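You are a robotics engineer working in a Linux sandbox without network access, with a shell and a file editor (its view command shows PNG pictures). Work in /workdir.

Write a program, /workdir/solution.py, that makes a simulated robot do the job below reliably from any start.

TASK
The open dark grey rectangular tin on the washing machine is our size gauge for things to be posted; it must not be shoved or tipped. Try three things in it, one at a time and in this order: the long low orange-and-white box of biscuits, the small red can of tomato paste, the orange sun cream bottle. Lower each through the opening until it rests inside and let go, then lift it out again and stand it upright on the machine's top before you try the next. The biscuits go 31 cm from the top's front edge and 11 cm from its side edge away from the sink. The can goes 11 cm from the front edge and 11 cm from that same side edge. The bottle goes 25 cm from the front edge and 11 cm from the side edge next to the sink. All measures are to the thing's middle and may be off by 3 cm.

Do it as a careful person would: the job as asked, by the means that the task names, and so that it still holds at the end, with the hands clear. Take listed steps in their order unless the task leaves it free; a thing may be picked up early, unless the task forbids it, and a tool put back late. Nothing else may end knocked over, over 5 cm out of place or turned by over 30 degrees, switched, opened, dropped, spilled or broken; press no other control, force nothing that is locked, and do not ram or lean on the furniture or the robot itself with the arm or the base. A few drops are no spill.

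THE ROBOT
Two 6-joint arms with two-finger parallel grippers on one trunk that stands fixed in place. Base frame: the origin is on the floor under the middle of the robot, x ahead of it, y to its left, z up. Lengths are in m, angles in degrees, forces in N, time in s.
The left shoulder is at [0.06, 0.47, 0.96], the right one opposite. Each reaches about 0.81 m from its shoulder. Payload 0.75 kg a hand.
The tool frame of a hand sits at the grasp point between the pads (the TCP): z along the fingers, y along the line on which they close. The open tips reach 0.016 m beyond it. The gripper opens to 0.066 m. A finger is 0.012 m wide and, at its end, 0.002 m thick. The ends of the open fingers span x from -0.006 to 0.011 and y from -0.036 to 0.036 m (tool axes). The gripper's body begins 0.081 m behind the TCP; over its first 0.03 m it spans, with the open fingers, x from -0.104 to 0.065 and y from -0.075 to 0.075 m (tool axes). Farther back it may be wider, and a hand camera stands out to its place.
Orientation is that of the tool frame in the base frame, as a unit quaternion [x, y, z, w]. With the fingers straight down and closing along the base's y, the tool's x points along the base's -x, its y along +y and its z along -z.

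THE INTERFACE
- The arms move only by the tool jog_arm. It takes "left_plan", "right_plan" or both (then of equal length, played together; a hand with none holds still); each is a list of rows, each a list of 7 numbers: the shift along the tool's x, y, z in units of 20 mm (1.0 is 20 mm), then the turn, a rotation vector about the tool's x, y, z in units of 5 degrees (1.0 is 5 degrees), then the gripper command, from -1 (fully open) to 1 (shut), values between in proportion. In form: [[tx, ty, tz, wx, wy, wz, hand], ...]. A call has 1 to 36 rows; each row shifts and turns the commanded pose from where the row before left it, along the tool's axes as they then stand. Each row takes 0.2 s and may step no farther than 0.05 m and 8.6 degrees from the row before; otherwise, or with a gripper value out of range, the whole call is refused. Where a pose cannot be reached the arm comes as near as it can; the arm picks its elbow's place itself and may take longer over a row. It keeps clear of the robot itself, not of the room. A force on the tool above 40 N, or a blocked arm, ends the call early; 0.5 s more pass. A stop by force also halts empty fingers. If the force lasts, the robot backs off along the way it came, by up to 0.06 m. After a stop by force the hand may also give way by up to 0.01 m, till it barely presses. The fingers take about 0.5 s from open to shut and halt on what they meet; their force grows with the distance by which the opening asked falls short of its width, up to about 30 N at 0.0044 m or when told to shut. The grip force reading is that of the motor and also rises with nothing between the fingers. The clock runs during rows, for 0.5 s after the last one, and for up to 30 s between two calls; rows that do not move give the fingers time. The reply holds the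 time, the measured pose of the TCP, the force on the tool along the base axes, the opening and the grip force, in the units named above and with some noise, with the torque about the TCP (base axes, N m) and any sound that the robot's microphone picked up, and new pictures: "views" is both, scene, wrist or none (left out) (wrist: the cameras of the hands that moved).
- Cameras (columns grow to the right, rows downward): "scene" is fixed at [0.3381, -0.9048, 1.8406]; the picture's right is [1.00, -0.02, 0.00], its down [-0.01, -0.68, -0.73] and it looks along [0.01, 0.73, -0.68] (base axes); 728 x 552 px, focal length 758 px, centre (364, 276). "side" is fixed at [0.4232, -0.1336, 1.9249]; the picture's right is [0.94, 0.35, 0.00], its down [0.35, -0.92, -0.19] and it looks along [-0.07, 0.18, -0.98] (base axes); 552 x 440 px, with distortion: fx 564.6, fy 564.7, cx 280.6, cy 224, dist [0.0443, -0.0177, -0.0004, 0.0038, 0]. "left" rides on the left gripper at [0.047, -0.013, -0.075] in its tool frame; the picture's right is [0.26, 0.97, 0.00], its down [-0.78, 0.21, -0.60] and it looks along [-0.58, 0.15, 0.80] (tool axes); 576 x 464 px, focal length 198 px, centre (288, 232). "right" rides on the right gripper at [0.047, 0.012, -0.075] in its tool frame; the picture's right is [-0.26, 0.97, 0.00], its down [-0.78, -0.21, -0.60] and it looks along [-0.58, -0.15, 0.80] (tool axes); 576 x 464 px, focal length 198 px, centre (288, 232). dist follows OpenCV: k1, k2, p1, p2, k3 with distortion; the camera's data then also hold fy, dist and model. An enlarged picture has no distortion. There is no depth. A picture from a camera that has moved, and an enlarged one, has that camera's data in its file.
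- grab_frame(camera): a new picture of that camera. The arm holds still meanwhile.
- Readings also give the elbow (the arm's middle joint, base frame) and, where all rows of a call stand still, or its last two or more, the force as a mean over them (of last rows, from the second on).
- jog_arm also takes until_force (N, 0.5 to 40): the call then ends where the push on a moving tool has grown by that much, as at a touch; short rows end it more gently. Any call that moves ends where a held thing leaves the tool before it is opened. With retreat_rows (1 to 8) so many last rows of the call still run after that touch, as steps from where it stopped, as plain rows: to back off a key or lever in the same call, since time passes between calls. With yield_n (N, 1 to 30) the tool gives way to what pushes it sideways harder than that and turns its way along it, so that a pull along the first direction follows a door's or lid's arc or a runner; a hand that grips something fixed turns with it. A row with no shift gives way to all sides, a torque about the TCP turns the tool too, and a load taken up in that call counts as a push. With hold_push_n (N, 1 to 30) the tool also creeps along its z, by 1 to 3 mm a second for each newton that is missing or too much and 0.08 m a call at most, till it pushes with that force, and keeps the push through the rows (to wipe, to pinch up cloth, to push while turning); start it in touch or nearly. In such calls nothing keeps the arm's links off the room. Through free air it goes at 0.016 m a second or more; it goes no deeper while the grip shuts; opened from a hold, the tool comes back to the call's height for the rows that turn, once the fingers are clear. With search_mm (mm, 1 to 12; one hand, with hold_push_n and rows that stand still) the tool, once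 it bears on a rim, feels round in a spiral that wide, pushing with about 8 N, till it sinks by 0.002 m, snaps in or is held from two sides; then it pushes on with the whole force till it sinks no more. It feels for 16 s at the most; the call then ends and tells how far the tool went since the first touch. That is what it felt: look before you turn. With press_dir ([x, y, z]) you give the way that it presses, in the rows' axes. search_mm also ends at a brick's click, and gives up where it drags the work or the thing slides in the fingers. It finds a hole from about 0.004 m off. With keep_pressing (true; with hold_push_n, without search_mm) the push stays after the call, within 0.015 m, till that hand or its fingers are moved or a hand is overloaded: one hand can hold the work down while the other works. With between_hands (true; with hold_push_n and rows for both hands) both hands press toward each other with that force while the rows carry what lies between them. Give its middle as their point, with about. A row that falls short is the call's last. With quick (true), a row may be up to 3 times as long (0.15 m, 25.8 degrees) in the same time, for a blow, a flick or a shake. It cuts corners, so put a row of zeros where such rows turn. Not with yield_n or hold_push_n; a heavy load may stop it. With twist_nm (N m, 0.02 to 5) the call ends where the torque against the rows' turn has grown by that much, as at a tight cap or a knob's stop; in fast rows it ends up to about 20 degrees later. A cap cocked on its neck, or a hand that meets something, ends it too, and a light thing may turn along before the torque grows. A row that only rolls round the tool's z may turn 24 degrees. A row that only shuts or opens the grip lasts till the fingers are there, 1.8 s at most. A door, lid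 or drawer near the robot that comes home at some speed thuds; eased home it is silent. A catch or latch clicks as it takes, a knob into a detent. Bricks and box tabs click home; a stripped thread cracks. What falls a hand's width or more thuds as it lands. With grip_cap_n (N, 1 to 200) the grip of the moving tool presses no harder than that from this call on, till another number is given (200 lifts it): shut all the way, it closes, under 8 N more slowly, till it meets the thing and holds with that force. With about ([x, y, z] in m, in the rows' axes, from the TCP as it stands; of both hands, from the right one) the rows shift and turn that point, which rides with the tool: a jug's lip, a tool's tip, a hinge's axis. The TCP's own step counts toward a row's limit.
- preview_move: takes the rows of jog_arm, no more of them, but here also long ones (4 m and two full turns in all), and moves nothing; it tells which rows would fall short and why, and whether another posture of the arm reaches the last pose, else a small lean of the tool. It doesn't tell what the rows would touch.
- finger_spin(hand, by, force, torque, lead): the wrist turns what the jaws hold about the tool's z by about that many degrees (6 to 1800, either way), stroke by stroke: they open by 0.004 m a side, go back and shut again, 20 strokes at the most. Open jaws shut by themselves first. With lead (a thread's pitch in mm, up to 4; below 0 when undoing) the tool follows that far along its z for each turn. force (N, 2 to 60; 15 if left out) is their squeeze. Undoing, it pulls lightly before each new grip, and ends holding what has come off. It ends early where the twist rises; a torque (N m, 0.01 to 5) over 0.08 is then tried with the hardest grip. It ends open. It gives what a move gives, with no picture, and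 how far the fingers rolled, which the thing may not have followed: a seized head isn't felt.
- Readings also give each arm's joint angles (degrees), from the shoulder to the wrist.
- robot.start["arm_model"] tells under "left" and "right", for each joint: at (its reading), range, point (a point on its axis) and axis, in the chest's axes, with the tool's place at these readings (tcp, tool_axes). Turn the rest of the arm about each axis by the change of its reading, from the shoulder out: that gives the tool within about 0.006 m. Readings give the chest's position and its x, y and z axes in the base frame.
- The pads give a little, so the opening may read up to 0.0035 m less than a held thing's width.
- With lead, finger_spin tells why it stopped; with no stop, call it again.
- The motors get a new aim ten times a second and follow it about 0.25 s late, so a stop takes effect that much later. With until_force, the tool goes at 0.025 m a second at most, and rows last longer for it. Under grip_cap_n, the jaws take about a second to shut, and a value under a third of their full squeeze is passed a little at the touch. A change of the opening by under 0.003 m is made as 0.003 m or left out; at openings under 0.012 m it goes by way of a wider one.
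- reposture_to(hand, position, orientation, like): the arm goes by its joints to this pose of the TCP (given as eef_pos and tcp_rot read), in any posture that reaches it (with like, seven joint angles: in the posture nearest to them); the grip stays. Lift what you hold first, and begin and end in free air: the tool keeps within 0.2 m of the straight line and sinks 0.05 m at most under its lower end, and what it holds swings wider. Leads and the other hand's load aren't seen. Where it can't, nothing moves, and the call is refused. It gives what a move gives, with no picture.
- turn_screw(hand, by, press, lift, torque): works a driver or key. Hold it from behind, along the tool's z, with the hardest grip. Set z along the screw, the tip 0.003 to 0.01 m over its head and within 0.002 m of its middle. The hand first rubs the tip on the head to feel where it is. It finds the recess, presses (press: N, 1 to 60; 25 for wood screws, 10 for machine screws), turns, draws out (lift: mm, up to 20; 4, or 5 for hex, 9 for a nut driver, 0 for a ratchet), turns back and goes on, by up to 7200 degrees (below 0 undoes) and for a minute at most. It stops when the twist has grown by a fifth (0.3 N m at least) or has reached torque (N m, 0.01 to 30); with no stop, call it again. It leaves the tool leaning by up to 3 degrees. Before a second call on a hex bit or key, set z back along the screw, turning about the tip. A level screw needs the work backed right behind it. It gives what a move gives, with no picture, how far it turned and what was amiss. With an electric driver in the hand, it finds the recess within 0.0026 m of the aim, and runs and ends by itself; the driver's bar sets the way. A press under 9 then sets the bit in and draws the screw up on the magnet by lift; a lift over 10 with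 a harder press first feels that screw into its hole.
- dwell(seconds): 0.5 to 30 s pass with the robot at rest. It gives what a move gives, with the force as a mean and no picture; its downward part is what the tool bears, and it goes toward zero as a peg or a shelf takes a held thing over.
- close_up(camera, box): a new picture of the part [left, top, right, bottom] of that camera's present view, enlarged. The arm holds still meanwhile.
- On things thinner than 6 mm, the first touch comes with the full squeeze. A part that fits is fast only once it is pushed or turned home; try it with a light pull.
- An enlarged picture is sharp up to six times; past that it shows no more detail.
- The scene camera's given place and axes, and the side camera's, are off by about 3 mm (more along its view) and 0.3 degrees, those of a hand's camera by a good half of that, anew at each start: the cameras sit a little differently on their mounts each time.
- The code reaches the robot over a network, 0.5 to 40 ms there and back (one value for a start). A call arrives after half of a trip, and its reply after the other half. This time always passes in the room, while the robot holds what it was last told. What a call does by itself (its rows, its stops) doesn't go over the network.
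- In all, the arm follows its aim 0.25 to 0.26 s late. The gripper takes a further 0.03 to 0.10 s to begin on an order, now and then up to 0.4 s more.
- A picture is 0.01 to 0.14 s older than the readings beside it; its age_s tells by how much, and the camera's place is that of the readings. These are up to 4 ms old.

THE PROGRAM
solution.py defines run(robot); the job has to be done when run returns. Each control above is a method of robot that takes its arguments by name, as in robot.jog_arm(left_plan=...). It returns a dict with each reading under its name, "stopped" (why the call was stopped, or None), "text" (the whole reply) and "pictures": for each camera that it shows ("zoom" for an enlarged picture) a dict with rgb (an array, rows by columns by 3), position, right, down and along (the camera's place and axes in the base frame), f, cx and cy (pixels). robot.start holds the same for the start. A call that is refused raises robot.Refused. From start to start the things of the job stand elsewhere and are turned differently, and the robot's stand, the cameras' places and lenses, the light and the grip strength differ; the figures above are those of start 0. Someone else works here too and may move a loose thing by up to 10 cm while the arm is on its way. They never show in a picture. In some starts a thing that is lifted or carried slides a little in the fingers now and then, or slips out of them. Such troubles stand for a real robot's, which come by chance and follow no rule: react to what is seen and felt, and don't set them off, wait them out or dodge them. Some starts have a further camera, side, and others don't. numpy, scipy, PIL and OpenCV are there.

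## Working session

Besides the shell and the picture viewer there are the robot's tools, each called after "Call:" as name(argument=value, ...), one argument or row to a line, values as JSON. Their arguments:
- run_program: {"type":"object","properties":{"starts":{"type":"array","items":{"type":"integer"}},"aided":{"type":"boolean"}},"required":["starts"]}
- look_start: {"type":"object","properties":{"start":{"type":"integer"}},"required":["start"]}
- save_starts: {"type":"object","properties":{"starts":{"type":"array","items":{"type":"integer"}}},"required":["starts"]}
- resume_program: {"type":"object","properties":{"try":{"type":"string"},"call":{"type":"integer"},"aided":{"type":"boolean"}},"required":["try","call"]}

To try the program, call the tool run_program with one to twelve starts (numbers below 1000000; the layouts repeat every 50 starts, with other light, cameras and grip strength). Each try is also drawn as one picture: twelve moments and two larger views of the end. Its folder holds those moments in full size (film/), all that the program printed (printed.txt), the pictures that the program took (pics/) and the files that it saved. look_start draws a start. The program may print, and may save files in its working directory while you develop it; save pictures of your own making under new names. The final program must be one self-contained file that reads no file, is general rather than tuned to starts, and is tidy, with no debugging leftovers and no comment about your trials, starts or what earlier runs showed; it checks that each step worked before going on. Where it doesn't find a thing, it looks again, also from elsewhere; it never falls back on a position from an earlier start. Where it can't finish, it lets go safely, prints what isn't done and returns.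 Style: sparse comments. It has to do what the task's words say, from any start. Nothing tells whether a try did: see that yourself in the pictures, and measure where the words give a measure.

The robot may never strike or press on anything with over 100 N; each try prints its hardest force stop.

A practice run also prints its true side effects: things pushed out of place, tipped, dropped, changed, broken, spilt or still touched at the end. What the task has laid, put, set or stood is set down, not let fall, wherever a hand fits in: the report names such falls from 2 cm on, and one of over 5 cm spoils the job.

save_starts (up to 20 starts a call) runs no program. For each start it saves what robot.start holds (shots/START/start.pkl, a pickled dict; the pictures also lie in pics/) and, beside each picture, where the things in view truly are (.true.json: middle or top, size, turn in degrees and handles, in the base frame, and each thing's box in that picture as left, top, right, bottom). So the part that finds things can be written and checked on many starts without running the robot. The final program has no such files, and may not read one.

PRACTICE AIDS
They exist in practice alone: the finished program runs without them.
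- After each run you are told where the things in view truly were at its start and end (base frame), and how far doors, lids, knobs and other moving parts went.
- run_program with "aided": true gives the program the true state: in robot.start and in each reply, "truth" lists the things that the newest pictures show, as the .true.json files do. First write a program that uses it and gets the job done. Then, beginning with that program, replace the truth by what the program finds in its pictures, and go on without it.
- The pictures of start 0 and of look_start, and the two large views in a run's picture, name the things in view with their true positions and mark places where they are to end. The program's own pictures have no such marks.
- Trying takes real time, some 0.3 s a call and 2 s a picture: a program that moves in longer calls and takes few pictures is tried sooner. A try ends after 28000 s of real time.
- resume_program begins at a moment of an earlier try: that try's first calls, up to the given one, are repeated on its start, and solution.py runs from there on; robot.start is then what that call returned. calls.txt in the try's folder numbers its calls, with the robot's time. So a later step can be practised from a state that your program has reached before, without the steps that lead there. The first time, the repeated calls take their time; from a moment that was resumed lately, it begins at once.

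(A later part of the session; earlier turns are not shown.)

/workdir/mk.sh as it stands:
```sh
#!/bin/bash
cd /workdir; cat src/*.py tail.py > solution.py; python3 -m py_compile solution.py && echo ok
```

```bash
cd /workdir; cat src/e_find.py tail.py summ.py ed.py rp.py t4.py dev.py
```

```text
# ---------------------------------------------------------------- finding things

GOOD_MATCH = {"tin": 0.7, "biscuits": 0.7, "can": 0.5, "bottle": 0.6, "cocoa": 0.45}


def distance_to(name, local):
    """Signed distance from points, in a thing's own axes, to that thing taken as solid."""
    half = HALF[name].astype(local.dtype)
    x, y, z = np.moveaxis(np.abs(local), -1, 0)
    sides = (np.hypot(x, y) - half[0], z - half[2]) if name in ROUND else (x - half[0], y - half[1], z - half[2])
    return np.sqrt(sum(np.maximum(side, 0) ** 2 for side in sides)) + np.minimum(np.maximum.reduce(sides), 0)


def over_tin(world, places):
    if "tin" not in world.base:
        return np.zeros(np.shape(places)[:-1], bool)
    tin = world.pose("tin")
    return (np.abs((places - tin[:3, 3]) @ tin[:3, :2]) < TIN_HALF).all(-1)


def half_height(name, axes):
    sizes = np.abs(axes[..., 2, :]) * HALF[name]
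    return np.hypot(sizes[..., 0], sizes[..., 1]) + sizes[..., 2] if name in ROUND else sizes.sum(-1)


def resting(world, name, places, axes):
    """Poses of a thing with these axes that rests on the top, or on the tin's floor, at these places."""
    poses = frame(places, axes)
    floor = TOP_Z + TIN_FLOOR * (name != "tin" and over_tin(world, poses[..., :3, 3]))
    poses[..., 2, 3] = floor + half_height(name, axes)
    return poses


def find_top(world, views):
    x, y, heading = grid(np.arange(0.38, 0.75, 0.014), np.arange(-0.25, 0.36, 0.014), np.arange(-3, 4) * 3 * DEG).T
    poses = frame(np.c_[x, y, np.full(len(x), TOP_Z)], headings(heading))
    return world.search("top", poses, views, 0.014, lambda pose: spread(10, 10, 0.3, 0.03, 0.03, 2))


def find_thing(world, name, views, fallen=False, near=None):
    """Searches the top, or the part of it near a place, for a thing that stands or has fallen over."""
    pitch = 0.006 if name == "can" and not fallen else 0.008 if name in ROUND else 0.011
    spots = grid(np.arange(-TOP_DEPTH / 2, TOP_DEPTH / 2, pitch), np.arange(-TOP_WIDTH / 2, TOP_WIDTH / 2, pitch), [0])
    spots = apply(world.pose("top"), spots)
    if near is not None:
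        spots = spots[np.linalg.norm((spots - near)[:, :2], axis=1) < 0.125]
    for other in world.things():
        if other != "top" and not world.holder[other]:
            away = distance_to(other, apply(inverse(world.pose(other)), spots + 0.02 * UP))
            spots = spots[(away > 0.6 * HALF[name].min()) | ((away < -0.015) & (other == "tin" and name != "cocoa"))]
    if not fallen:
        axes = headings([0] if name in ROUND else np.arange(0, 180, 10) * DEG)
    elif name in ROUND:
        axes = headings(np.arange(0, 360, 15) * DEG) @ turn([0, np.pi / 2, 0])
    else:
        axes = np.concatenate([headings(np.arange(0, 180, 12) * DEG) @ turn(tip * np.pi / 2) for tip in np.eye(3)[:2]])
    poses = resting(world, name, spots[:, None], axes[None]).reshape(-1, 4, 4)
    doubt = spread(6, 6, 0.5, 0.1, 0.1, 8) if fallen else standing_doubt(name, 6, 5)
    return world.search(name, poses, views, 0.7 * pitch, lambda pose: doubt)


def evidence(support):
    return support[0] * (support[1] - 0.4)


def relock(world, views):
    """Fits the world to the views, taking more pains where a hand's camera may be far from where it is thought."""
    before, wrist = world.copy(), views[-1]
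    support = world.fit(views)
    if wrist.camera in HANDS and (before.unsure(wrist.camera) or support.get(wrist.eye, (0, 1))[1] < 0.6):
        before.loosen(wrist.camera, spread(2, 2, 2, 0.7, 0.7, 0.7))
        guess = before.refit(wrist)
        world.adopt(before)
        support = world.fit(views, guess)
    return support


def update(world, views):
    """Fits the world to new pictures, and searches for what has moved or is missing."""
    if "top" not in world.base:
        found, (shown, matched) = find_top(world, views)
        if shown < 4 or matched < 0.62:
            return {}
        world.adopt(found)
    before = world.copy()
    support = relock(world, views)
    for name in HALF:
        shown, matched = support.get(name, (0, 0))
        known, held = name in world.base, world.holder.get(name)
        if known and (shown < 2.5 or matched > GOOD_MATCH[name]):
            continue
        trial, found = before.copy(), world.copy()
        if held:
            trial.loosen(name, spread(10, 2, 10, 5, 15, 5))
            better = trial.copy().fit(views).get(name, (0, 0))
        else:
            trial.forget(name)
            found.forget(name)
            found, better = find_thing(found, name, views, near=world.pose(name)[:3, 3] if known else None)
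        if better[0] > 2.5 and better[1] > 0.5 and evidence(better) > 1.2 * evidence((shown, matched)) + 0.3:
            if not held:
                trial.put(name, found.pose(name), standing_doubt(name, 5, 3))
        elif held or not known or matched > 0.3:
            continue
        before = trial
        world.adopt(before.copy())
        support = relock(world, views)
    return support




# ================= DEV TAIL
import pickle, time, traceback
np.set_printoptions(precision=1, suppress=True, linewidth=200)
NAMES={'box of biscuits':'biscuits','tin':'can','sun cream bottle':'bottle','biscuit tin':'tin','box of cocoa':'cocoa'}
U=np.array([1e3]*3+[1/DEG]*3)
LOG=open('log.txt','w'); TRUE={}; CLOCK=[0]; LOOKS=[]; CALLS=[0]
def log(*a): print(*a,file=LOG,flush=True)
_print=print
def print(*a,**k):
    _print(*a,**k)
    if 'file' not in k: _print('SAY c%d'%CALLS[0],*a,file=LOG,flush=True)
class Spy:
    def __init__(s,r): s.r=r; s.start=r.start; s.Refused=r.Refused; s.pics={}; s.take(r.start)
    def take(s,r):
        if 'time_s' in r: CLOCK[0]=r['time_s']
        T=r.get('truth') or []
        for t in (T.get('things',[]) if isinstance(T,dict) else T):
            if t['name'] in NAMES: TRUE[NAMES[t['name']]]=t
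    def __getattr__(s,n):
        def f(**k):
            r=getattr(s.r,n)(**k); s.take(r); CALLS[0]+=1
            if n=='dwell': s.reply={a:b for a,b in r.items() if a!='pictures'}; s.pics={}
            if n in('close_up','grab_frame'):
                p=dict(list(r['pictures'].values())[0]); p['rgb']=cv2.imencode('.png',p['rgb'])[1]; s.pics[k['camera']]=p
            if n=='jog_arm':
                odd=[l for l in r['text'].split('\n') if not l.startswith(('time_s','left_','right_','chest','stops so far','stopped')) and 'joints allow' not in l]
                if r['stopped'] or odd: log('   !! call',CALLS[0],r['stopped'],odd)
                s.last=r
            return r
        return f
def taus(s,r):
    j=s.link.chain(s.link.angles(s.reading))[1];J=np.cross(j[:3,0],j[4,1]-j[:3,1]).T
    return tuple(-np.linalg.solve(J,(J@J.T+.0025*np.eye(3))@np.array(r[s.hand+'_wrist_force']))[1:])
_play=Arm.play
def play(s,aims):
    try: return _play(s,aims)
    finally:
        r=s.robot.last
        log('    c%d t%.1f %s n%d tcp'%(CALLS[0],CLOCK[0],s.hand[0],len(aims)),s.pose()[:3,3]*1e3,'lag',gap(s.reading,s.aim)*U,'str %.3f w %.1f gf %.0f'%(s.link.stretch(s.aim),s.world.width[s.hand]*1e3,r[s.hand+'_grip_force']),'F %.0f'%np.linalg.norm(r[s.hand+'_wrist_force']),'q',r[s.hand+'_joint angles'][1],r[s.hand+'_joint angles'][3],'tau %.1f %.1f'%taus(s,r))
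Arm.play=play
_creep=Arm.creep
def creep(s,goal,height,touch=False):
    log('  creep from %.1f to %.1f'%(s.height(goal)*1e3,height*1e3)); n=CALLS[0]
    _creep(s,goal,height,touch); h=s.height(goal)
    log('  crept to %.1f (%.1f) in %d, off'%(h*1e3,height*1e3,CALLS[0]-n),gap(s.pose(),raised(s.link,goal,s.pivot(),h)[0])*U)
Arm.creep=creep
_update=update
def update(w,views):
    t=time.process_time(); prior=w.copy(); prior.angles=dict(w.angles); prior.width=dict(w.width); old={n:w.pose(n) for n in w.things()+list(HANDS)}
    sup=_update(w,views)
    state={k:v for k,v in prior.__dict__.items() if k not in('links','last')}
    LOOKS.append(dict(state=state,reply=SPY.reply,pics=SPY.pics,true=dict(TRUE),t=CLOCK[0],call=CALLS[0]))
    out=''
    for n in w.things():
        s=sup.get(n,(0,0)); out+=' | %s%s %.0f/%.2f'%(n[:3],'*'*bool(w.holder[n]),*s)
        if n in TRUE:
            t_=TRUE[n];P=w.pose(n);e=(P[:3,3]-t_['centre'])*1e3;out+=' e(%.0f %.0f %.0f'%tuple(e)
            if n not in ROUND: out+=' %.1fd'%((np.arctan2(P[1,0],P[0,0])/DEG-t_['yaw']+90)%180-90)
            if w.holder[n]: out+=' tilt %.0f/%.0f'%(np.arccos(min(P[2,2],1))/DEG,t_.get('tilt',0))
            out+=')'
        if w.holder[n]:
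            g=inverse(w.pose(n))@w.pose(w.holder[n]);e=Rotation.from_matrix(g[:3,:3]@DOWN).as_euler('ZXY',degrees=True);pd=carried(g,PAD)*1e3
            out=' G[al %.0f lev %.0f roll %.1f pitch %.1f]'%(np.hypot(*pd[:2]),pd[2],e[1],-e[2])+out
    h=views[-1].camera
    log('LOOK %d c%d t%.1f cpu %.1f'%(len(LOOKS)-1,CALLS[0],CLOCK[0],time.process_time()-t),h,(str(gap(w.pose(h),old[h])*U)+' %.0f/%.2f'%sup.get(h+' eye',(0,0))) if h in HANDS else '',out)
    if 'tin' in TRUE:
        c=[clearance(w,w.pose(a)[None],hand_cloud(a,w.width[a]),'biscuits' if 'tin' not in w.base else next((n for n in GOALS if n in w.base and over_tin(w,w.pose(n)[:3,3])),None),True)[0]*1e3 for a in HANDS]
        log('     clear %.1f true tin'%min(c),TRUE['tin']['centre'],TRUE['tin']['yaw'])
    return sup
_plan=plan_move
def plan_move(w,target,dc):
    m=_plan(w,target,dc);b=m.best
    s='PLAN c%d t%.0f %s %s %s cost %.1f roll %.0f pitch %.0f depth %.0f'%(CALLS[0],CLOCK[0],m.name,m.target.kind,m.hand,m.cost,*b[4:6]/DEG,(HALF[m.name][2]-b[7])*1e3)
    log(s); return m
_run=run
def run(robot):
    global SPY
    SPY=Spy(robot)
    try: _run(SPY)
    except Exception: print(traceback.format_exc()[-900:]); log(traceback.format_exc())
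    finally:
        st={k:v for k,v in robot.start.items() if k!='pictures'}
        pickle.dump((st,LOOKS),open('looks.pkl','wb'))
import sys,re,glob
for pat in sys.argv[1:]:
  for d in sorted(glob.glob(f'runs/{pat}*')):
    L=open(d+'/log.txt').read().split('\n');print('==',d)
    F=[int(m.group(1)) for l in L for m in [re.search(r' F (\d+) q',l)] if m]
    T=[eval(l.split('true tin')[1].strip().replace('] ','],')) for l in L if 'true tin' in l]
    out=[];last=T[0] if T else None;k=0
    for l in L:
        if l.startswith('LOOK'): k=int(l.split()[1])
        if l.startswith('PLAN'): out.append(l[5:])
        if '!!' in l: out.append(l.strip()[:110])
        if l.startswith('SAY'): out.append(l)
        if 'true tin' in l:
            t=eval(l.split('true tin')[1].strip().replace('] ','],'))
            if max(abs(a-b) for a,b in zip(t[0],last[0]))>.0015 or abs((t[1]-last[1]+90)%180-90)>1.1: out.append(f'   tin moved by look {k}: {t}');last=t
    print('\n'.join(out));print('  F>=35:',sum(f>=35 for f in F),'max',max(F),'of',len(F),'tin',T[0] if T else '',T[-1] if T else '')
def sub(f,a,b):
    f='/workdir/'+f; s=open(f).read(); assert a in s,(f,a); open(f,'w').write(s.replace(a,b,1))
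from dev import *
import sys
class Run:
    def __init__(s,d):
        s.dir=glob.glob(f'/workdir/runs/{d}*')[0]; s.st,s.L=pickle.load(open(s.dir+'/looks.pkl','rb'))
    def look(s,k,cams=None):
        l=s.L[k];w=World(s.st);w.__dict__.update(copy.deepcopy(l['state']));V=[]
        for c,p in l['pics'].items():
            if cams and c not in cams and not(c in HANDS and 'w' in cams): continue
            V.append(w.view(c,dict(p,rgb=cv2.imdecode(p['rgb'],1)),l['reply']))
        return w,V
    def true(s,k): return {n:frame(t['centre'],turn(UP*t['yaw']*DEG)) for n,t in s.L[k]['true'].items()}
def crop(w,v,name,im,size=300,half=.085):
    l=carried(inverse(w.pose(v.eye)),w.pose(name)[:3,3] if isinstance(name,str) else name);u=v.project(l);r=int(min(half*v.f/l[2],230))
    return cv2.resize(cv2.getRectSubPix(im,(2*r,2*r),tuple(map(float,u))),(size,size),interpolation=cv2.INTER_CUBIC),u,r
def zoomdraw(w,v,name,size=300,half=.085,dots=True):
    im=np.clip((np.maximum(v.rgb[...,::-1],0)*.85)**.7*255,0,255).astype(np.uint8)
    c,u0,r=crop(w,v,name,im,size,half);m=w.last
    for i in np.flatnonzero(m['camera']==v.camera) if dots else []:
        u=m['uv'][i]+m['normals'][i]*(m['jacobian'][i]@m['step']); l=m['like'][i].sum()
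        cv2.circle(c,tuple(np.round((((u-u0)/r+1)*size/2-.5)*8).astype(int)),8,(0,255,0) if l>.5 else (0,0,255),-1,cv2.LINE_AA,3)
    return c
if __name__=='__main__':
    R=Run(sys.argv[1]);ims=[]
    for k in eval(sys.argv[2]):
        w,V=R.look(k);sup=w.fit(V);print(k,{n:'%.0f/%.2f'%s for n,s in sup.items()})
        if len(sys.argv)>3:
            n=sys.argv[3];n=n if n in w.base else R.true(k)[n][:3,3]
            ims+=[zoomdraw(w,v,n,half=.06 if sys.argv[3]=='can' else .11) for v in V]+[np.zeros((300,300,3),np.uint8)]*(3-len(V))
        else: ims+=[cv2.resize(draw(w,v),(560,440)) for v in V]+[np.zeros((440,560,3),np.uint8)]*(3-len(V))
    mont(ims,'v/a.png',6 if len(sys.argv)>3 and len(ims)>6 else 3)
from dev import *
import sys
def true_world(s):
    d=lay.start(s);w=World(d)
    for n,p in true_poses(lay.truth(s)).items(): w.put(n,p,np.ones(6)*1e-3)
    return w
if __name__=='__main__':
  for s in eval(sys.argv[1]):
    w=true_world(s);print('start',s)
    for n in GOALS:
        for kind in ('tin','goal'):
            for k in range(3):
                t=time.time();m=plan_move(w,Target(kind,n),3 if k==0 else 30);P=m.place(w);b=m.best
                G=[m.grasp,m.grasps(b[None]*(np.arange(8)!=4))[0]];c=[tightness(w,m.hand,n,p[None],g[None],bool(over_tin(w,p[:3,3])))[0]*1e3 for p,g in zip((w.pose(n),P),G)]
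                le=[raised(w.links[m.hand],p@g,carried(inverse(p@g),foot(n,p)),np.array([0,.125]))[1]/DEG for p,g in zip((w.pose(n),P),G)]
                print('  %-8s %-7s %-5s cost %5.1f spot %4.0f %4.0f roll %3.0f pitch %3.0f along %3.0f depth %2.0f clear %4.1f %4.1f lean %.0f/%.0f %.0f/%.0f  %.1fs'%(n,m.target.kind,m.hand,m.cost,*b[:2]*1e3,*b[4:6]/DEG,b[6]*1e3,(HALF[n][2]-b[7])*1e3,*c,*le[0],*le[1],time.time()-t),flush=True)
                w.put(n,P,np.ones(6)*1e-3)
                if m.target.kind==kind: break
import pickle,glob,time,numpy as np,cv2,lay
from mont import mont
src=''.join(open(f).read() for f in sorted(glob.glob('/workdir/src/*.py')))
exec(compile(src,'/workdir/all_src.py','exec'),globals()); open('/workdir/all_src.py','w').write(src)
np.set_printoptions(precision=4, suppress=True, linewidth=200)
NAMES={'box of biscuits':'biscuits','tin':'can','sun cream bottle':'bottle','biscuit tin':'tin','box of cocoa':'cocoa'}
def true_poses(T):
    out={}
    for n,t in T.items():
        if n in NAMES: out[NAMES[n]]=frame(t['centre'],turn(UP*t['yaw']*DEG))
        if n=='washer top': out['top']=frame(np.round((np.array(t['top'])-[.504,.074,.82])/.05)*.05+[.5085,.075,.82])
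    return out
def read(d,h): return frame(d[h+'_eef_pos'],Rotation.from_quat(d[h+'_tcp_rot']).as_matrix())
def draw(w,view,scale=1):
    im=np.clip(view.rgb[...,::-1]*210,0,255).astype(np.uint8); im[view.free==0]//=2; im[view.free==0,0]+=30
    im=cv2.resize(im,None,fx=scale,fy=scale)
    m=w.last
    for i in np.flatnonzero(m['camera']==view.camera):
        u=m['uv'][i]+m['normals'][i]*(m['jacobian'][i]@m['step']); l=m['like'][i].sum()
        cv2.circle(im,tuple(np.round(((u+.5)*scale-.5)*8).astype(int)),8,(0,255,0) if l>.5 else (0,0,255),-1,cv2.LINE_AA,3)
    return im
```

```bash
cd /workdir; ./mk.sh
```

```text
ok
```

Call:
run_program(
  starts=[15,19,0,25],
  aided=true,
)

```text
start 15: the program ran to its end; ended at 427 s after 419 calls; force stops 5, the hardest at 40 N; side effects: tomato paste tin was dropped, not set down; picture: runs/012_start15/film.png
truly, at the start (base frame, m): box of biscuits middle [0.474, 0.309, 0.857], turned -90.0 degrees; dark box top [0.526, 0.05, 0.824], turned 26.0 degrees; washer top top [0.504, 0.074, 0.82], turned 180.0 degrees; tin middle [0.506, -0.174, 0.855], turned -14.0 degrees; sun cream bottle middle [0.39, -0.174, 0.895], turned -92.0 degrees; biscuit tin middle [0.526, 0.05, 0.87], turned 26.0 degrees; washing machine soap drawer middle [0.323, 0.252, 0.714], slid to 0.0 (shut 0.0, open 0.15); washing machine programme dial middle [0.248, 0.059, 0.724], turned to 0.0 degrees (shut 0.0, open 315.0); washing machine cold wash key middle [0.258, -0.058, 0.695], slid to -0.0 (shut 0.0, open 0.003)
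truly, at the end (base frame, m): box of biscuits middle [0.576, 0.257, 0.857], turned 161.0 degrees; dark box top [0.526, 0.05, 0.824], turned 26.0 degrees; washer top top [0.504, 0.074, 0.82], turned 180.0 degrees; tin middle [0.373, -0.004, 0.855], turned 78.0 degrees; sun cream bottle middle [0.39, -0.174, 0.895], turned -92.0 degrees
truly, parts that move: washing machine soap drawer slides from 0 (shut) to 150 (open) mm: 0 at the start, 0 to 0 on the way, 0 at the end; washing machine programme dial turns from 0 (shut) to 315 (open) degrees: 0 at the start, 0 to 0 on the way, 0 at the end; washing machine cold wash key slides from 0 (shut) to 3 (open) mm: -0 at the start, -0 to -0 on the way, -0 at the end; drinking water tap lever turns from 0 (shut) to 80 (open) degrees: 0 at the start, 0 to 0 on the way, 0 at the end; washer water valve turns from 0 (shut) to 90 (open) degrees: 90 at the start, 90 to 90 on the way, 90 at the end
Setback with the can: the can slipped out of the fingers
Setback with the can: the left hand met something 0.041 m early
Setback with the can: the left hand met something 0.032 m early
Setback with the can: the left hand met something 0.021 m early
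Setback with the can: the left hand met something 0.040 m early
Setback with the can: the left hand met something 0.009 m early
Setback with the can: the left hand met something 0.016 m early
Setback with the can: the left hand met something 0.020 m early
Setback with the can: the left hand met something 0.016 m early
Setback with the can: the left hand met something 0.014 m early
Setback with the can: the left hand met something 0.010 m early
Done: ['biscuits']

start 19: the program ran to its end; ended at 680 s after 769 calls; force stops 7, the hardest at 40 N; side effects: none; picture: runs/012_start19/film.png
truly, at the start (base frame, m): box of biscuits middle [0.372, 0.156, 0.857], turned -90.0 degrees; dark box top [0.552, -0.016, 0.824], turned -170.0 degrees; washer top top [0.504, 0.024, 0.82], turned 180.0 degrees; tin middle [0.538, -0.204, 0.855], turned 12.0 degrees; sun cream bottle middle [0.356, -0.177, 0.895], turned -61.0 degrees; biscuit tin middle [0.552, -0.016, 0.87], turned -170.0 degrees; washing machine programme dial middle [0.248, 0.009, 0.724], turned to 0.0 degrees (shut 0.0, open 315.0); washing machine cold wash key middle [0.258, -0.108, 0.695], slid to -0.0 (shut 0.0, open 0.003); washing machine soap drawer middle [0.323, 0.202, 0.714], slid to 0.0 (shut 0.0, open 0.15); washing machine no-spin key middle [0.258, -0.144, 0.695], slid to -0.0 (shut 0.0, open 0.003); washing machine start key middle [0.258, -0.18, 0.695], slid to -0.0 (shut 0.0, open 0.003); washing machine power key middle [0.258, -0.216, 0.695], slid to -0.0 (shut 0.0, open 0.003)
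truly, at the end (base frame, m): box of biscuits middle [0.578, 0.207, 0.857], turned -33.0 degrees; dark box top [0.553, -0.018, 0.824], turned -169.0 degrees; washer top top [0.504, 0.024, 0.82], turned 180.0 degrees; tin middle [0.376, 0.205, 0.855], turned 131.0 degrees; sun cream bottle middle [0.515, -0.154, 0.895], turned -59.0 degrees
truly, parts that move: washing machine programme dial turns from 0 (shut) to 315 (open) degrees: 0 at the start, 0 to 0 on the way, 0 at the end; washing machine cold wash key slides from 0 (shut) to 3 (open) mm: -0 at the start, -0 to -0 on the way, -0 at the end; washing machine soap drawer slides from 0 (shut) to 150 (open) mm: 0 at the start, 0 to 0 on the way, 0 at the end; washing machine no-spin key slides from 0 (shut) to 3 (open) mm: -0 at the start, -0 to -0 on the way, -0 at the end; washing machine start key slides from 0 (shut) to 3 (open) mm: -0 at the start, -0 to -0 on the way, -0 at the end; washing machine power key slides from 0 (shut) to 3 (open) mm: -0 at the start, -0 to -0 on the way, -0 at the end; drinking water tap lever turns from 0 (shut) to 80 (open) degrees: 0 at the start, 0 to 0 on the way, 0 at the end; washer water valve turns from 0 (shut) to 90 (open) degrees: 90 at the start, 90 to 90 on the way, 90 at the end
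Done: ['biscuits', 'can', 'bottle']

start 0: the program ran to its end; ended at 486 s after 554 calls; force stops 0; side effects: none; picture: runs/012_start0/film.png
truly, at the start (base frame, m): box of biscuits middle [0.48, 0.264, 0.857], turned -90.0 degrees; dark box top [0.355, 0.076, 0.824], turned 178.0 degrees; washer top top [0.504, 0.074, 0.82], turned 180.0 degrees; tin middle [0.505, -0.171, 0.855], turned 127.0 degrees; sun cream bottle middle [0.406, -0.148, 0.895], turned -48.0 degrees; biscuit tin middle [0.355, 0.076, 0.87], turned 178.0 degrees; washing machine soap drawer middle [0.323, 0.252, 0.714], slid to 0.0 (shut 0.0, open 0.15); washing machine no-spin key middle [0.258, -0.094, 0.695], slid to -0.0 (shut 0.0, open 0.003); washing machine start key middle [0.258, -0.13, 0.695], slid to -0.0 (shut 0.0, open 0.003); washing machine cold wash key middle [0.258, -0.058, 0.695], slid to -0.0 (shut 0.0, open 0.003); washing machine programme dial middle [0.248, 0.059, 0.724], turned to 0.0 degrees (shut 0.0, open 315.0); washing machine power key middle [0.258, -0.166, 0.695], slid to -0.0 (shut 0.0, open 0.003); box of cocoa middle [0.68, 0.07, 0.877], turned 180.0 degrees; drinking water tap lever middle [0.535, -0.42, 0.926], turned to 0.0 degrees (shut 0.0, open 80.0)
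truly, at the end (base frame, m): box of biscuits middle [0.576, 0.25, 0.857], turned -22.0 degrees; dark box top [0.355, 0.076, 0.824], turned 178.0 degrees; washer top top [0.504, 0.074, 0.82], turned 180.0 degrees; tin middle [0.376, 0.253, 0.855], turned -42.0 degrees; sun cream bottle middle [0.512, -0.108, 0.895], turned -26.0 degrees; biscuit tin middle [0.355, 0.076, 0.87], turned 178.0 degrees
truly, parts that move: washing machine soap drawer slides from 0 (shut) to 150 (open) mm: 0 at the start, 0 to 0 on the way, 0 at the end; washing machine no-spin key slides from 0 (shut) to 3 (open) mm: -0 at the start, -0 to -0 on the way, -0 at the end; washing machine start key slides from 0 (shut) to 3 (open) mm: -0 at the start, -0 to -0 on the way, -0 at the end; washing machine cold wash key slides from 0 (shut) to 3 (open) mm: -0 at the start, -0 to -0 on the way, -0 at the end; washing machine programme dial turns from 0 (shut) to 315 (open) degrees: 0 at the start, 0 to 0 on the way, 0 at the end; washing machine power key slides from 0 (shut) to 3 (open) mm: -0 at the start, -0 to -0 on the way, -0 at the end; drinking water tap lever turns from 0 (shut) to 80 (open) degrees: 0 at the start, 0 to 0 on the way, 0 at the end; washer water valve turns from 0 (shut) to 90 (open) degrees: 90 at the start, 90 to 90 on the way, 90 at the end
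Done: ['biscuits', 'can', 'bottle']

start 25: the program ran to its end; ended at 702 s after 759 calls; force stops 0; side effects: none; picture: runs/012_start25/film.png
truly, at the start (base frame, m): box of biscuits middle [0.423, 0.197, 0.857], turned -90.0 degrees; dark box top [0.502, 0.02, 0.824], turned 27.0 degrees; washer top top [0.504, 0.074, 0.82], turned -180.0 degrees; tin middle [0.423, -0.174, 0.855], turned -108.0 degrees; sun cream bottle middle [0.285, -0.184, 0.895], turned 8.0 degrees; biscuit tin middle [0.502, 0.02, 0.87], turned 27.0 degrees; washing machine programme dial middle [0.248, 0.059, 0.724], turned to 0.0 degrees (shut 0.0, open 315.0); washing machine cold wash key middle [0.258, -0.058, 0.695], slid to -0.0 (shut 0.0, open 0.003); washing machine power key middle [0.258, -0.166, 0.695], slid to -0.0 (shut 0.0, open 0.003); washing machine soap drawer middle [0.323, 0.252, 0.714], slid to 0.0 (shut 0.0, open 0.15)
truly, at the end (base frame, m): box of biscuits middle [0.574, 0.254, 0.857], turned 149.0 degrees; dark box top [0.502, 0.02, 0.824], turned 27.0 degrees; washer top top [0.504, 0.074, 0.82], turned -180.0 degrees; tin middle [0.375, 0.252, 0.855], turned 28.0 degrees; sun cream bottle middle [0.513, -0.105, 0.895], turned 48.0 degrees
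truly, parts that move: washing machine programme dial turns from 0 (shut) to 315 (open) degrees: 0 at the start, 0 to 0 on the way, 0 at the end; washing machine cold wash key slides from 0 (shut) to 3 (open) mm: -0 at the start, -0 to -0 on the way, -0 at the end; washing machine power key slides from 0 (shut) to 3 (open) mm: -0 at the start, -0 to -0 on the way, -0 at the end; washing machine soap drawer slides from 0 (shut) to 150 (open) mm: 0 at the start, 0 to 0 on the way, 0 at the end; washing machine no-spin key slides from 0 (shut) to 3 (open) mm: -0 at the start, -0 to -0 on the way, -0 at the end; washing machine start key slides from 0 (shut) to 3 (open) mm: -0 at the start, -0 to -0 on the way, -0 at the end; drinking water tap lever turns from 0 (shut) to 80 (open) degrees: 0 at the start, 0 to 0 on the way, 0 at the end; washer water valve turns from 0 (shut) to 90 (open) degrees: 90 at the start, 90 to 90 on the way, 90 at the end
Setback with the biscuits: things stand otherwise than planned for
Done: ['biscuits', 'can', 'bottle']
```

```bash
cd /workdir; python3 summ.py 012_start15; grep -n "slipped" runs/012_start15/log.txt; n=$(grep -n "slipped" runs/012_start15/log.txt | head -1 | cut -d: -f1); sed -n "$((n-32)),$((n+45))p" runs/012_start15/log.txt | cut -c1-260
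```

```text
== runs/012_start15
c16 t38 biscuits tin left cost 25.0 roll 1 pitch 26 depth 9
c106 t119 biscuits goal left cost 22.3 roll -9 pitch 17 depth 16
!! call 107 stopped in row 3 (left hand): the force on the tool passed its limit at 40 N (the readings are fro
!! call 142 stopped in row 1 (left hand): the force on the tool passed its limit at 40 N (the readings are fro
!! call 156 stopped in row 17 (left hand): the force on the tool passed its limit at 40 N (the readings are fr
c196 t191 can halfway right cost 3.4 roll -1 pitch -10 depth 21
!! call 243 stopped in row 20 (right hand): the force on the tool passed its limit at 40 N (the readings are f
c277 t269 can tin left cost 4.0 roll 1 pitch 11 depth 20
!! call 316 stopped in row 8 (left hand): the held thing left the tool; the commanded pose is now the measured
SAY c316 Setback with the can: the can slipped out of the fingers
c321 t319 can tin left cost 4.9 roll 0 pitch 13 depth 17
SAY c330 Setback with the can: the left hand met something 0.041 m early
c330 t335 can tin left cost 4.3 roll -0 pitch 11 depth 18
SAY c338 Setback with the can: the left hand met something 0.032 m early
c338 t342 can tin left cost 4.7 roll 1 pitch 12 depth 18
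SAY c347 Setback with the can: the left hand met something 0.021 m early
c347 t351 can tin left cost 4.7 roll 1 pitch 11 depth 17
SAY c355 Setback with the can: the left hand met something 0.040 m early
c355 t361 can tin left cost 4.4 roll -1 pitch 11 depth 20
SAY c366 Setback with the can: the left hand met something 0.009 m early
c366 t373 can tin left cost 4.4 roll 1 pitch 11 depth 18
SAY c375 Setback with the can: the left hand met something 0.016 m early
c375 t382 can tin left cost 4.3 roll -0 pitch 11 depth 18
SAY c384 Setback with the can: the left hand met something 0.020 m early
c384 t390 can tin left cost 4.1 roll 0 pitch 11 depth 20
SAY c393 Setback with the can: the left hand met something 0.016 m early
c393 t398 can tin left cost 4.1 roll -0 pitch 10 depth 19
SAY c403 Setback with the can: the left hand met something 0.014 m early
c403 t407 can tin left cost 4.3 roll -2 pitch 11 depth 19
SAY c414 Setback with the can: the left hand met something 0.010 m early
SAY c419 Done: ['biscuits']
  F>=35: 6 max 37 of 231 tin ([0.526, 0.05, 0.87], 26.0) ([0.526, 0.05, 0.87], 26.0)
310:SAY c316 Setback with the can: the can slipped out of the fingers
    c287 t290.4 l n1 tcp [319.9  14.4 930. ] lag [ 4.4 -0.4  3.7 -0.1 -0.9  0.5] str 0.511 w 66.1 gf 0 F 7 q 27.9 75.6 tau -2.3 2.2
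    c288 t291.1 l n1 tcp [318.6  15.3 923.7] lag [ 4.4  0.2  2.7 -0.1 -1.   0.4] str 0.510 w 66.1 gf 0 F 5 q 28.1 76.4 tau -2.1 0.6
    c289 t291.9 l n1 tcp [317.9  15.2 921.7] lag [ 3.9  0.4  3.2 -0.1 -1.   0.3] str 0.510 w 66.1 gf 0 F 5 q 28.4 76.4 tau -2.5 1.3
    c290 t292.6 l n1 tcp [317.3  14.8 919.8] lag [ 2.8  0.3  3.3 -0.2 -0.9  0.1] str 0.510 w 66.1 gf 0 F 6 q 28.5 76.5 tau -2.8 1.6
    c291 t293.3 l n1 tcp [317.8  14.7 917.2] lag [ 2.5  0.2  2.7 -0.2 -0.7 -0. ] str 0.510 w 66.1 gf 0 F 6 q 28.8 76.5 tau -2.8 1.1
  crept to 37.1 (38.2) in 6, off [-0.6 -0.1  0.  -0.1  0.2 -0.2]
LOOK 31 c295 t294.4 cpu 0.2 left [-0.2  0.1 -0.  -0.1  0.1  0. ] 15/0.89  | top 20/0.99 | tin 28/0.96 e(-2 -1 -0 0.0d) | bis 21/0.98 e(-2 -1 0 -0.4d) | can 8/0.93 e(-2 -1 -0) | bot 20/0.73 e(-3 -0 -0) | coc 17/0.79 e(-3 -1 0 0.0d)
     clear -20.6 true tin [0.526, 0.05, 0.87] 26.0
  creep from 36.8 to 20.2
    c296 t295.4 l n1 tcp [318.9  14.6 910.5] lag [ 3.3 -0.   3.6 -0.1 -0.8  0.2] str 0.508 w 66.1 gf 0 F 6 q 29.4 76.9 tau -2.3 1.9
    c297 t296.1 l n1 tcp [319.3  14.5 905.4] lag [ 4.1 -0.3  3.2 -0.1 -0.9  0.5] str 0.506 w 66.1 gf 0 F 7 q 29.7 77.4 tau -2.4 2.0
    c298 t296.9 l n1 tcp [318.5  14.8 903.5] lag [ 4.1 -0.4  3.6 -0.  -0.8  0.6] str 0.505 w 66.1 gf 0 F 8 q 29.7 77.7 tau -2.3 2.3
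    c299 t297.6 l n1 tcp [319.1  14.5 901.1] lag [ 4.8 -0.7  3.2 -0.1 -1.   0.5] str 0.504 w 66.1 gf 0 F 9 q 29.8 78.0 tau -2.6 2.5
  crept to 21.1 (20.2) in 4, off [ 0.7 -0.3  0.  -0.1 -0.2 -0. ]
LOOK 32 c303 t298.6 cpu 0.1 left [-0.1  0.1  0.1 -0.   0.  -0.1] 17/0.88  | top 20/1.00 | tin 27/0.97 e(-2 -1 -0 0.0d) | bis 21/0.99 e(-2 -1 0 -0.5d) | can 10/0.87 e(-3 -1 -0) | bot 20/0.76 e(-3 -0 -0) | coc 17/0.80 e(-3 -1 0 0.0d)
     clear -36.8 true tin [0.526, 0.05, 0.87] 26.0
  creep from 20.7 to 0.0
    c304 t299.6 l n1 tcp [318.4  15.3 891.7] lag [ 4.8 -0.1  3.1 -0.2 -1.2  0.2] str 0.502 w 66.1 gf 0 F 7 q 30.3 79.1 tau -2.6 2.2
    c305 t300.4 l n1 tcp [317.7  15.2 886.3] lag [ 4.5  0.1  3.  -0.3 -1.2  0.2] str 0.501 w 66.1 gf 0 F 7 q 30.7 79.6 tau -2.6 2.0
    c306 t301.1 l n1 tcp [317.3  15.9 881.5] lag [ 3.7  0.9  1.1  0.  -0.8  0. ] str 0.501 w 66.1 gf 0 F 10 q 31.2 79.6 tau -1.9 -0.8
    c307 t301.8 l n1 tcp [317.9  15.8 879.7] lag [ 3.6  1.5  1.3  0.2 -0.6  0.3] str 0.501 w 66.1 gf 0 F 9 q 31.4 79.6 tau -2.5 -0.1
  crept to -0.4 (0.0) in 4, off [-0.2  0.8 -0.   0.2  0.3  0.1]
    c308 t304.0 l n7 tcp [318.3  15.6 879.6] lag [ 4.   1.3  1.2  0.2 -0.7  0.3] str 0.501 w 53.1 gf 33 F 10 q 31.4 79.6 tau -3.5 0.4
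  creep from 0.0 to 25.0
    c309 t305.0 l n1 tcp [317.6  15.8 883.2] lag [  0.8   5.5 -20.3   2.2   0.6   0.3] str 0.505 w 53.1 gf 33 F 11 q 31.4 78.8 tau 3.4 -3.2
    c310 t305.7 l n1 tcp [318.3  13.7 899. ] lag [  1.    3.7 -28.8   2.7   1.2   0.3] str 0.512 w 53.1 gf 33 F 11 q 31.1 76.1 tau 5.3 -3.0
    c311 t306.5 l n1 tcp [318.9  14.5 907.2] lag [  1.3   3.2 -29.1   2.8   1.1   0.3] str 0.512 w 53.1 gf 33 F 12 q 30.3 76.0 tau 6.0 -3.4
  crept to 27.6 (25.0) in 3, off [ 0.6 -1.1 -0.   0.5  0.3 -0. ]
LOOK 33 c315 t307.5 cpu 0.2 left [ 0.1  0.   0.3 -0.1 -0.1  0.1] 17/0.86  G[al 1 lev 15 roll 0.9 pitch 10.8] | top 19/0.99 | tin 28/0.96 e(-2 -1 -0 0.0d) | bis 21/0.99 e(-2 -1 0 -0.4d) | can* 9/0.89 e(-3 -0 -1 tilt 0/0) | bot 19/0.74 e(-3 -0 -0) | coc 17/0.79 
     clear -28.8 true tin [0.526, 0.05, 0.87] 26.0
   !! call 316 stopped in row 8 (left hand): the held thing left the tool; the commanded pose is now the measured one ['heard: thud']
    c316 t310.3 l n41 tcp [ 349.    10.8 1019.3] lag [0. 0. 0. 0. 0. 0.] str 0.560 w 0.0 gf 26 F 23 q 29.4 56.2 tau 2.8 1.8
SAY c316 Setback with the can: the can slipped out of the fingers
    c317 t311.9 l n3 tcp [ 347.2   11.4 1017.5] lag [-1.8  0.6 -1.8  0.2  0.1 -0.3] str 0.560 w 57.7 gf 0 F 24 q 29.3 56.6 tau 3.3 1.7
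    c318 t317.6 l n26 tcp [ 121.   229.7 1152.7] lag [-3.7  1.4  2.4 -0.9 -0.8 -0.7] str 0.462 w 57.7 gf 0 F 16 q -19.6 92.1 tau 3.0 1.7
LOOK 34 c321 t318.6 cpu 0.9 side   | top 21/1.00 | tin 25/0.97 e(-2 -1 -0 0.0d) | bis 21/0.99 e(-2 -1 0 -0.4d) | can 10/0.94 e(-2 0 0) | bot 12/0.72 e(-3 -0 -0) | coc 17/0.79 e(-3 -1 0 0.0d)
     clear 100.0 true tin [0.526, 0.05, 0.87] 26.0
PLAN c321 t319 can tin left cost 4.9 roll 0 pitch 13 depth 17
    c322 t322.0 l n3 tcp [ 120.9  230.5 1152.4] lag [-3.8  2.2  2.1 -0.8 -0.8 -0.2] str 0.462 w 65.8 gf 0 F 8 q -19.7 92.3 tau 2.3 0.3
    c324 t332.0 l n44 tcp [368.1  -4.1 981.4] lag [-2.9 -0.5 16.1 -1.7 -0.9 -0.5] str 0.581 w 65.8 gf 0 F 4 q 39.8 45.5 tau -2.5 1.3
LOOK 35 c328 t333.0 cpu 0.2 left [-1.  -1.1  0.7  0.  -0.1  0.1] 24/0.85  | top 21/0.99 | tin 36/0.95 e(-2 -1 -0 0.1d) | bis 21/0.96 e(-2 -1 0 -0.4d) | can 9/0.93 e(-2 0 0) | bot 11/0.65 e(-3 -1 -0) | coc 19/0.82 e(-3 -1 0 0.2d)
     clear 43.7 true tin [0.526, 0.05, 0.87] 26.0
  creep from 98.2 to 34.8
    c329 t334.3 l n1 tcp [368.4  -5.1 959.2] lag [-4.3 -1.7 18.1 -1.5 -0.8 -0.8] str 0.576 w 65.8 gf 0 F 8 q 41.0 47.5 tau -2.8 2.2
    c330 t335.0 l n1 tcp [367.8  -3.5 973.9] lag [-4.9 -0.2 12.8 -1.  -0.6 -0.5] str 0.583 w 65.8 gf 0 F 30 q 41.2 44.3 tau -2.5 -2.4
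SAY c330 Setback with the can: the left hand met something 0.041 m early
PLAN c330 t335 can tin left cost 4.3 roll -0 pitch 11 depth 18
    c331 t337.3 l n3 tcp [368.   -3.5 974.3] lag [-4.7 -0.2 13.2 -1.  -0.6 -0.5] str 0.583 w 65.8 gf 0 F 27 q 41.3 44.1 tau -2.6 -1.9
    c332 t339.0 l n6 tcp [368.2  -6.  958.9] lag [-2.9 -2.4  8.6 -0.8 -0.7 -0.2] str 0.577 w 65.8 gf 0 F 10 q 41.4 46.7 tau 0.6 1.0
LOOK 36 c336 t340.0 cpu 0.1 left [-0.1  0.5 -0.2  0.  -0.  -0.1] 23/0.86  | top 20/0.99 | tin 35/0.95 e(-2 -1 -0 0.1d) | bis 21/0.96 e(-2 -1 0 -0.4d) | can 9/0.93 e(-3 -0 -0) | bot 10/0.65 e(-3 -1 -0) | coc 19/0.82 e(-3 -1 0 0.3d)
     clear 21.2 true tin [0.526, 0.05, 0.87] 26.0
  creep from 76.4 to 36.1
    c337 t341.1 l n1 tcp [369.1  -6.  950.2] lag [-4.1 -4.  18.4 -1.5 -1.  -0.5] str 0.574 w 65.8 gf 0 F 9 q 41.4 48.2 tau -2.3 2.1
    c338 t341.8 l n1 tcp [368.4  -4.1 964. ] lag [-4.9 -2.2 12.2 -1.1 -0.8 -0.5] str 0.580 w 65.8 gf 0 F 30 q 41.5 45.4 tau -2.4 -2.5
SAY c338 Setback with the can: the left hand met something 0.032 m early
PLAN c338 t342 can tin left cost 4.7 roll 1 pitch 12 depth 18
    c339 t344.2 l n3 tcp [368.7  -4.1 965.1] lag [-4.6 -2.2 13.3 -1.1 -0.8 -0.5] str 0.580 w 65.8 gf 0 F 24 q 41.6 45.1 tau -2.2 -1.8
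    c340 t347.6 l n14 tcp [367.5  -4.2 951.4] lag [-3.3  0.3  1.  -0.1 -0.2 -0.2] str 0.570 w 65.8 gf 0 F 18 q 39.2 52.0 tau 2.0 1.4
LOOK 37 c344 t348.6 cpu 0.2 left [-0.1  0.6 -0.2 -0.1 -0.  -0.2] 23/0.88  | top 20/0.99 | tin 34/0.96 e(-2 -1 -0 0.1d) | bis 25/0.96 e(-2 -1 0 -0.4d) | can 9/0.91 e(-3 -0 -0) | bot 9/0.63 e(-3 -1 -0) | coc 19/0.82 e(-3 -1 0 0.2d)
     clear 13.4 true tin [0.526, 0.05, 0.87] 26.0
  creep from 68.6 to 35.7
    c345 t349.6 l n1 tcp [369.   -4.7 945.6] lag [-4.3 -0.1 10.4 -0.7 -0.5 -0.7] str 0.568 w 65.8 gf 0 F 14 q 39.2 53.1 tau 0.1 1.8
    c346 t350.4 l n1 tcp [369.6  -5.2 938.9] lag [-5.  -0.9 16.1 -1.4 -0.7 -0.8] str 0.566 w 65.8 gf 0 F 15 q 39.3 54.3 tau -2.2 -0.9
    c347 t351.1 l n1 tcp [370.   -4.  952.6] lag [-4.7  0.2  9.8 -0.8 -0.5 -0.4] str 0.572 w 65.8 gf 0 F 24 q 39.4 51.5 tau -2.1 -2.2
SAY c347 Setback with the can: the left hand met something 0.021 m early
PLAN c347 t351 can tin left cost 4.7 roll 1 pitch 11 depth 17
    c348 t353.4 l n3 tcp [370.4  -3.8 953.5] lag [-4.3  0.4 10.7 -1.  -0.6 -0.4] str 0.572 w 65.8 gf 0 F 22 q 39.4 51.2 tau -1.4 -2.2
    c349 t357.6 l n18 tcp [368.1  -3.7 982.3] lag [-2.9  0.6 16.9 -1.6 -1.  -0.3] str 0.591 w 65.8 gf 0 F 8 q 43.4 38.5 tau -2.1 1.8
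LOOK 38 c353 t358.6 cpu 0.1 left [ 0.2 -0.2  0.3  0.1 -0.   0.1] 25/0.90  | top 21/0.99 | tin 37/0.94 e(-2 -1 -0 0.0d) | bis 22/0.97 e(-2 -1 0 -0.3d) | can 10/0.91 e(-3 0 -0) | bot 9/0.71 e(-3 -1 -0) | coc 19/0.82 e(-3 -1 0 0.2d)
     clear 45.0 true tin [0.526, 0.05, 0.87] 26.0
  creep from 99.2 to 35.4
    c354 t360.0 l n1 tcp [370.   -6.2 958. ] lag [-3.2 -1.5 17.3 -1.5 -1.  -0.6] str 0.587 w 65.8 gf 0 F 9 q 44.7 40.8 tau -1.9 1.8
    c355 t360.7 l n1 tcp [370.1  -3.8 972.8] lag [-3.1  0.8 12.1 -1.2 -0.9 -0.3] str 0.593 w 65.8 gf 0 F 33 q 45.0 37.3 tau -3.0 -2.3
SAY c355 Setback with the can: the left hand met something 0.040 m early
PLAN c355 t361 can tin left cost 4.4 roll -1 pitch 11 depth 20
    c356 t363.0 l n3 tcp [370.5  -3.8 973.2] lag [-2.7  0.8 12.6 -1.2 -0.8 -0.3] str 0.593 w 65.8 gf 0 F 29 q 45.2 37.0 tau -3.2 -1.6
    c357 t367.5 l n20 tcp [367.5  -6.1 956.3] lag [-3.2 -2.3  6.  -0.4 -0.3 -0.3] str 0.573 w 65.8 gf 0 F 20 q 40.3 49.1 tau 1.4 1.9
LOOK 39 c361 t368.6 cpu 0.2 left [-0.1 -0.  -0.1  0.1  0.1  0. ] 20/0.90  | top 20/0.99 | tin 34/0.96 e(-2 -1 -0 0.1d) | bis 21/0.99 e(-2 -1 0 -0.3d) | can 9/0.93 e(-3 -0 -0) | bot 10/0.66 e(-3 -1 -0) | coc 19/0.82 e(-3 -1 0 0.2d)
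```

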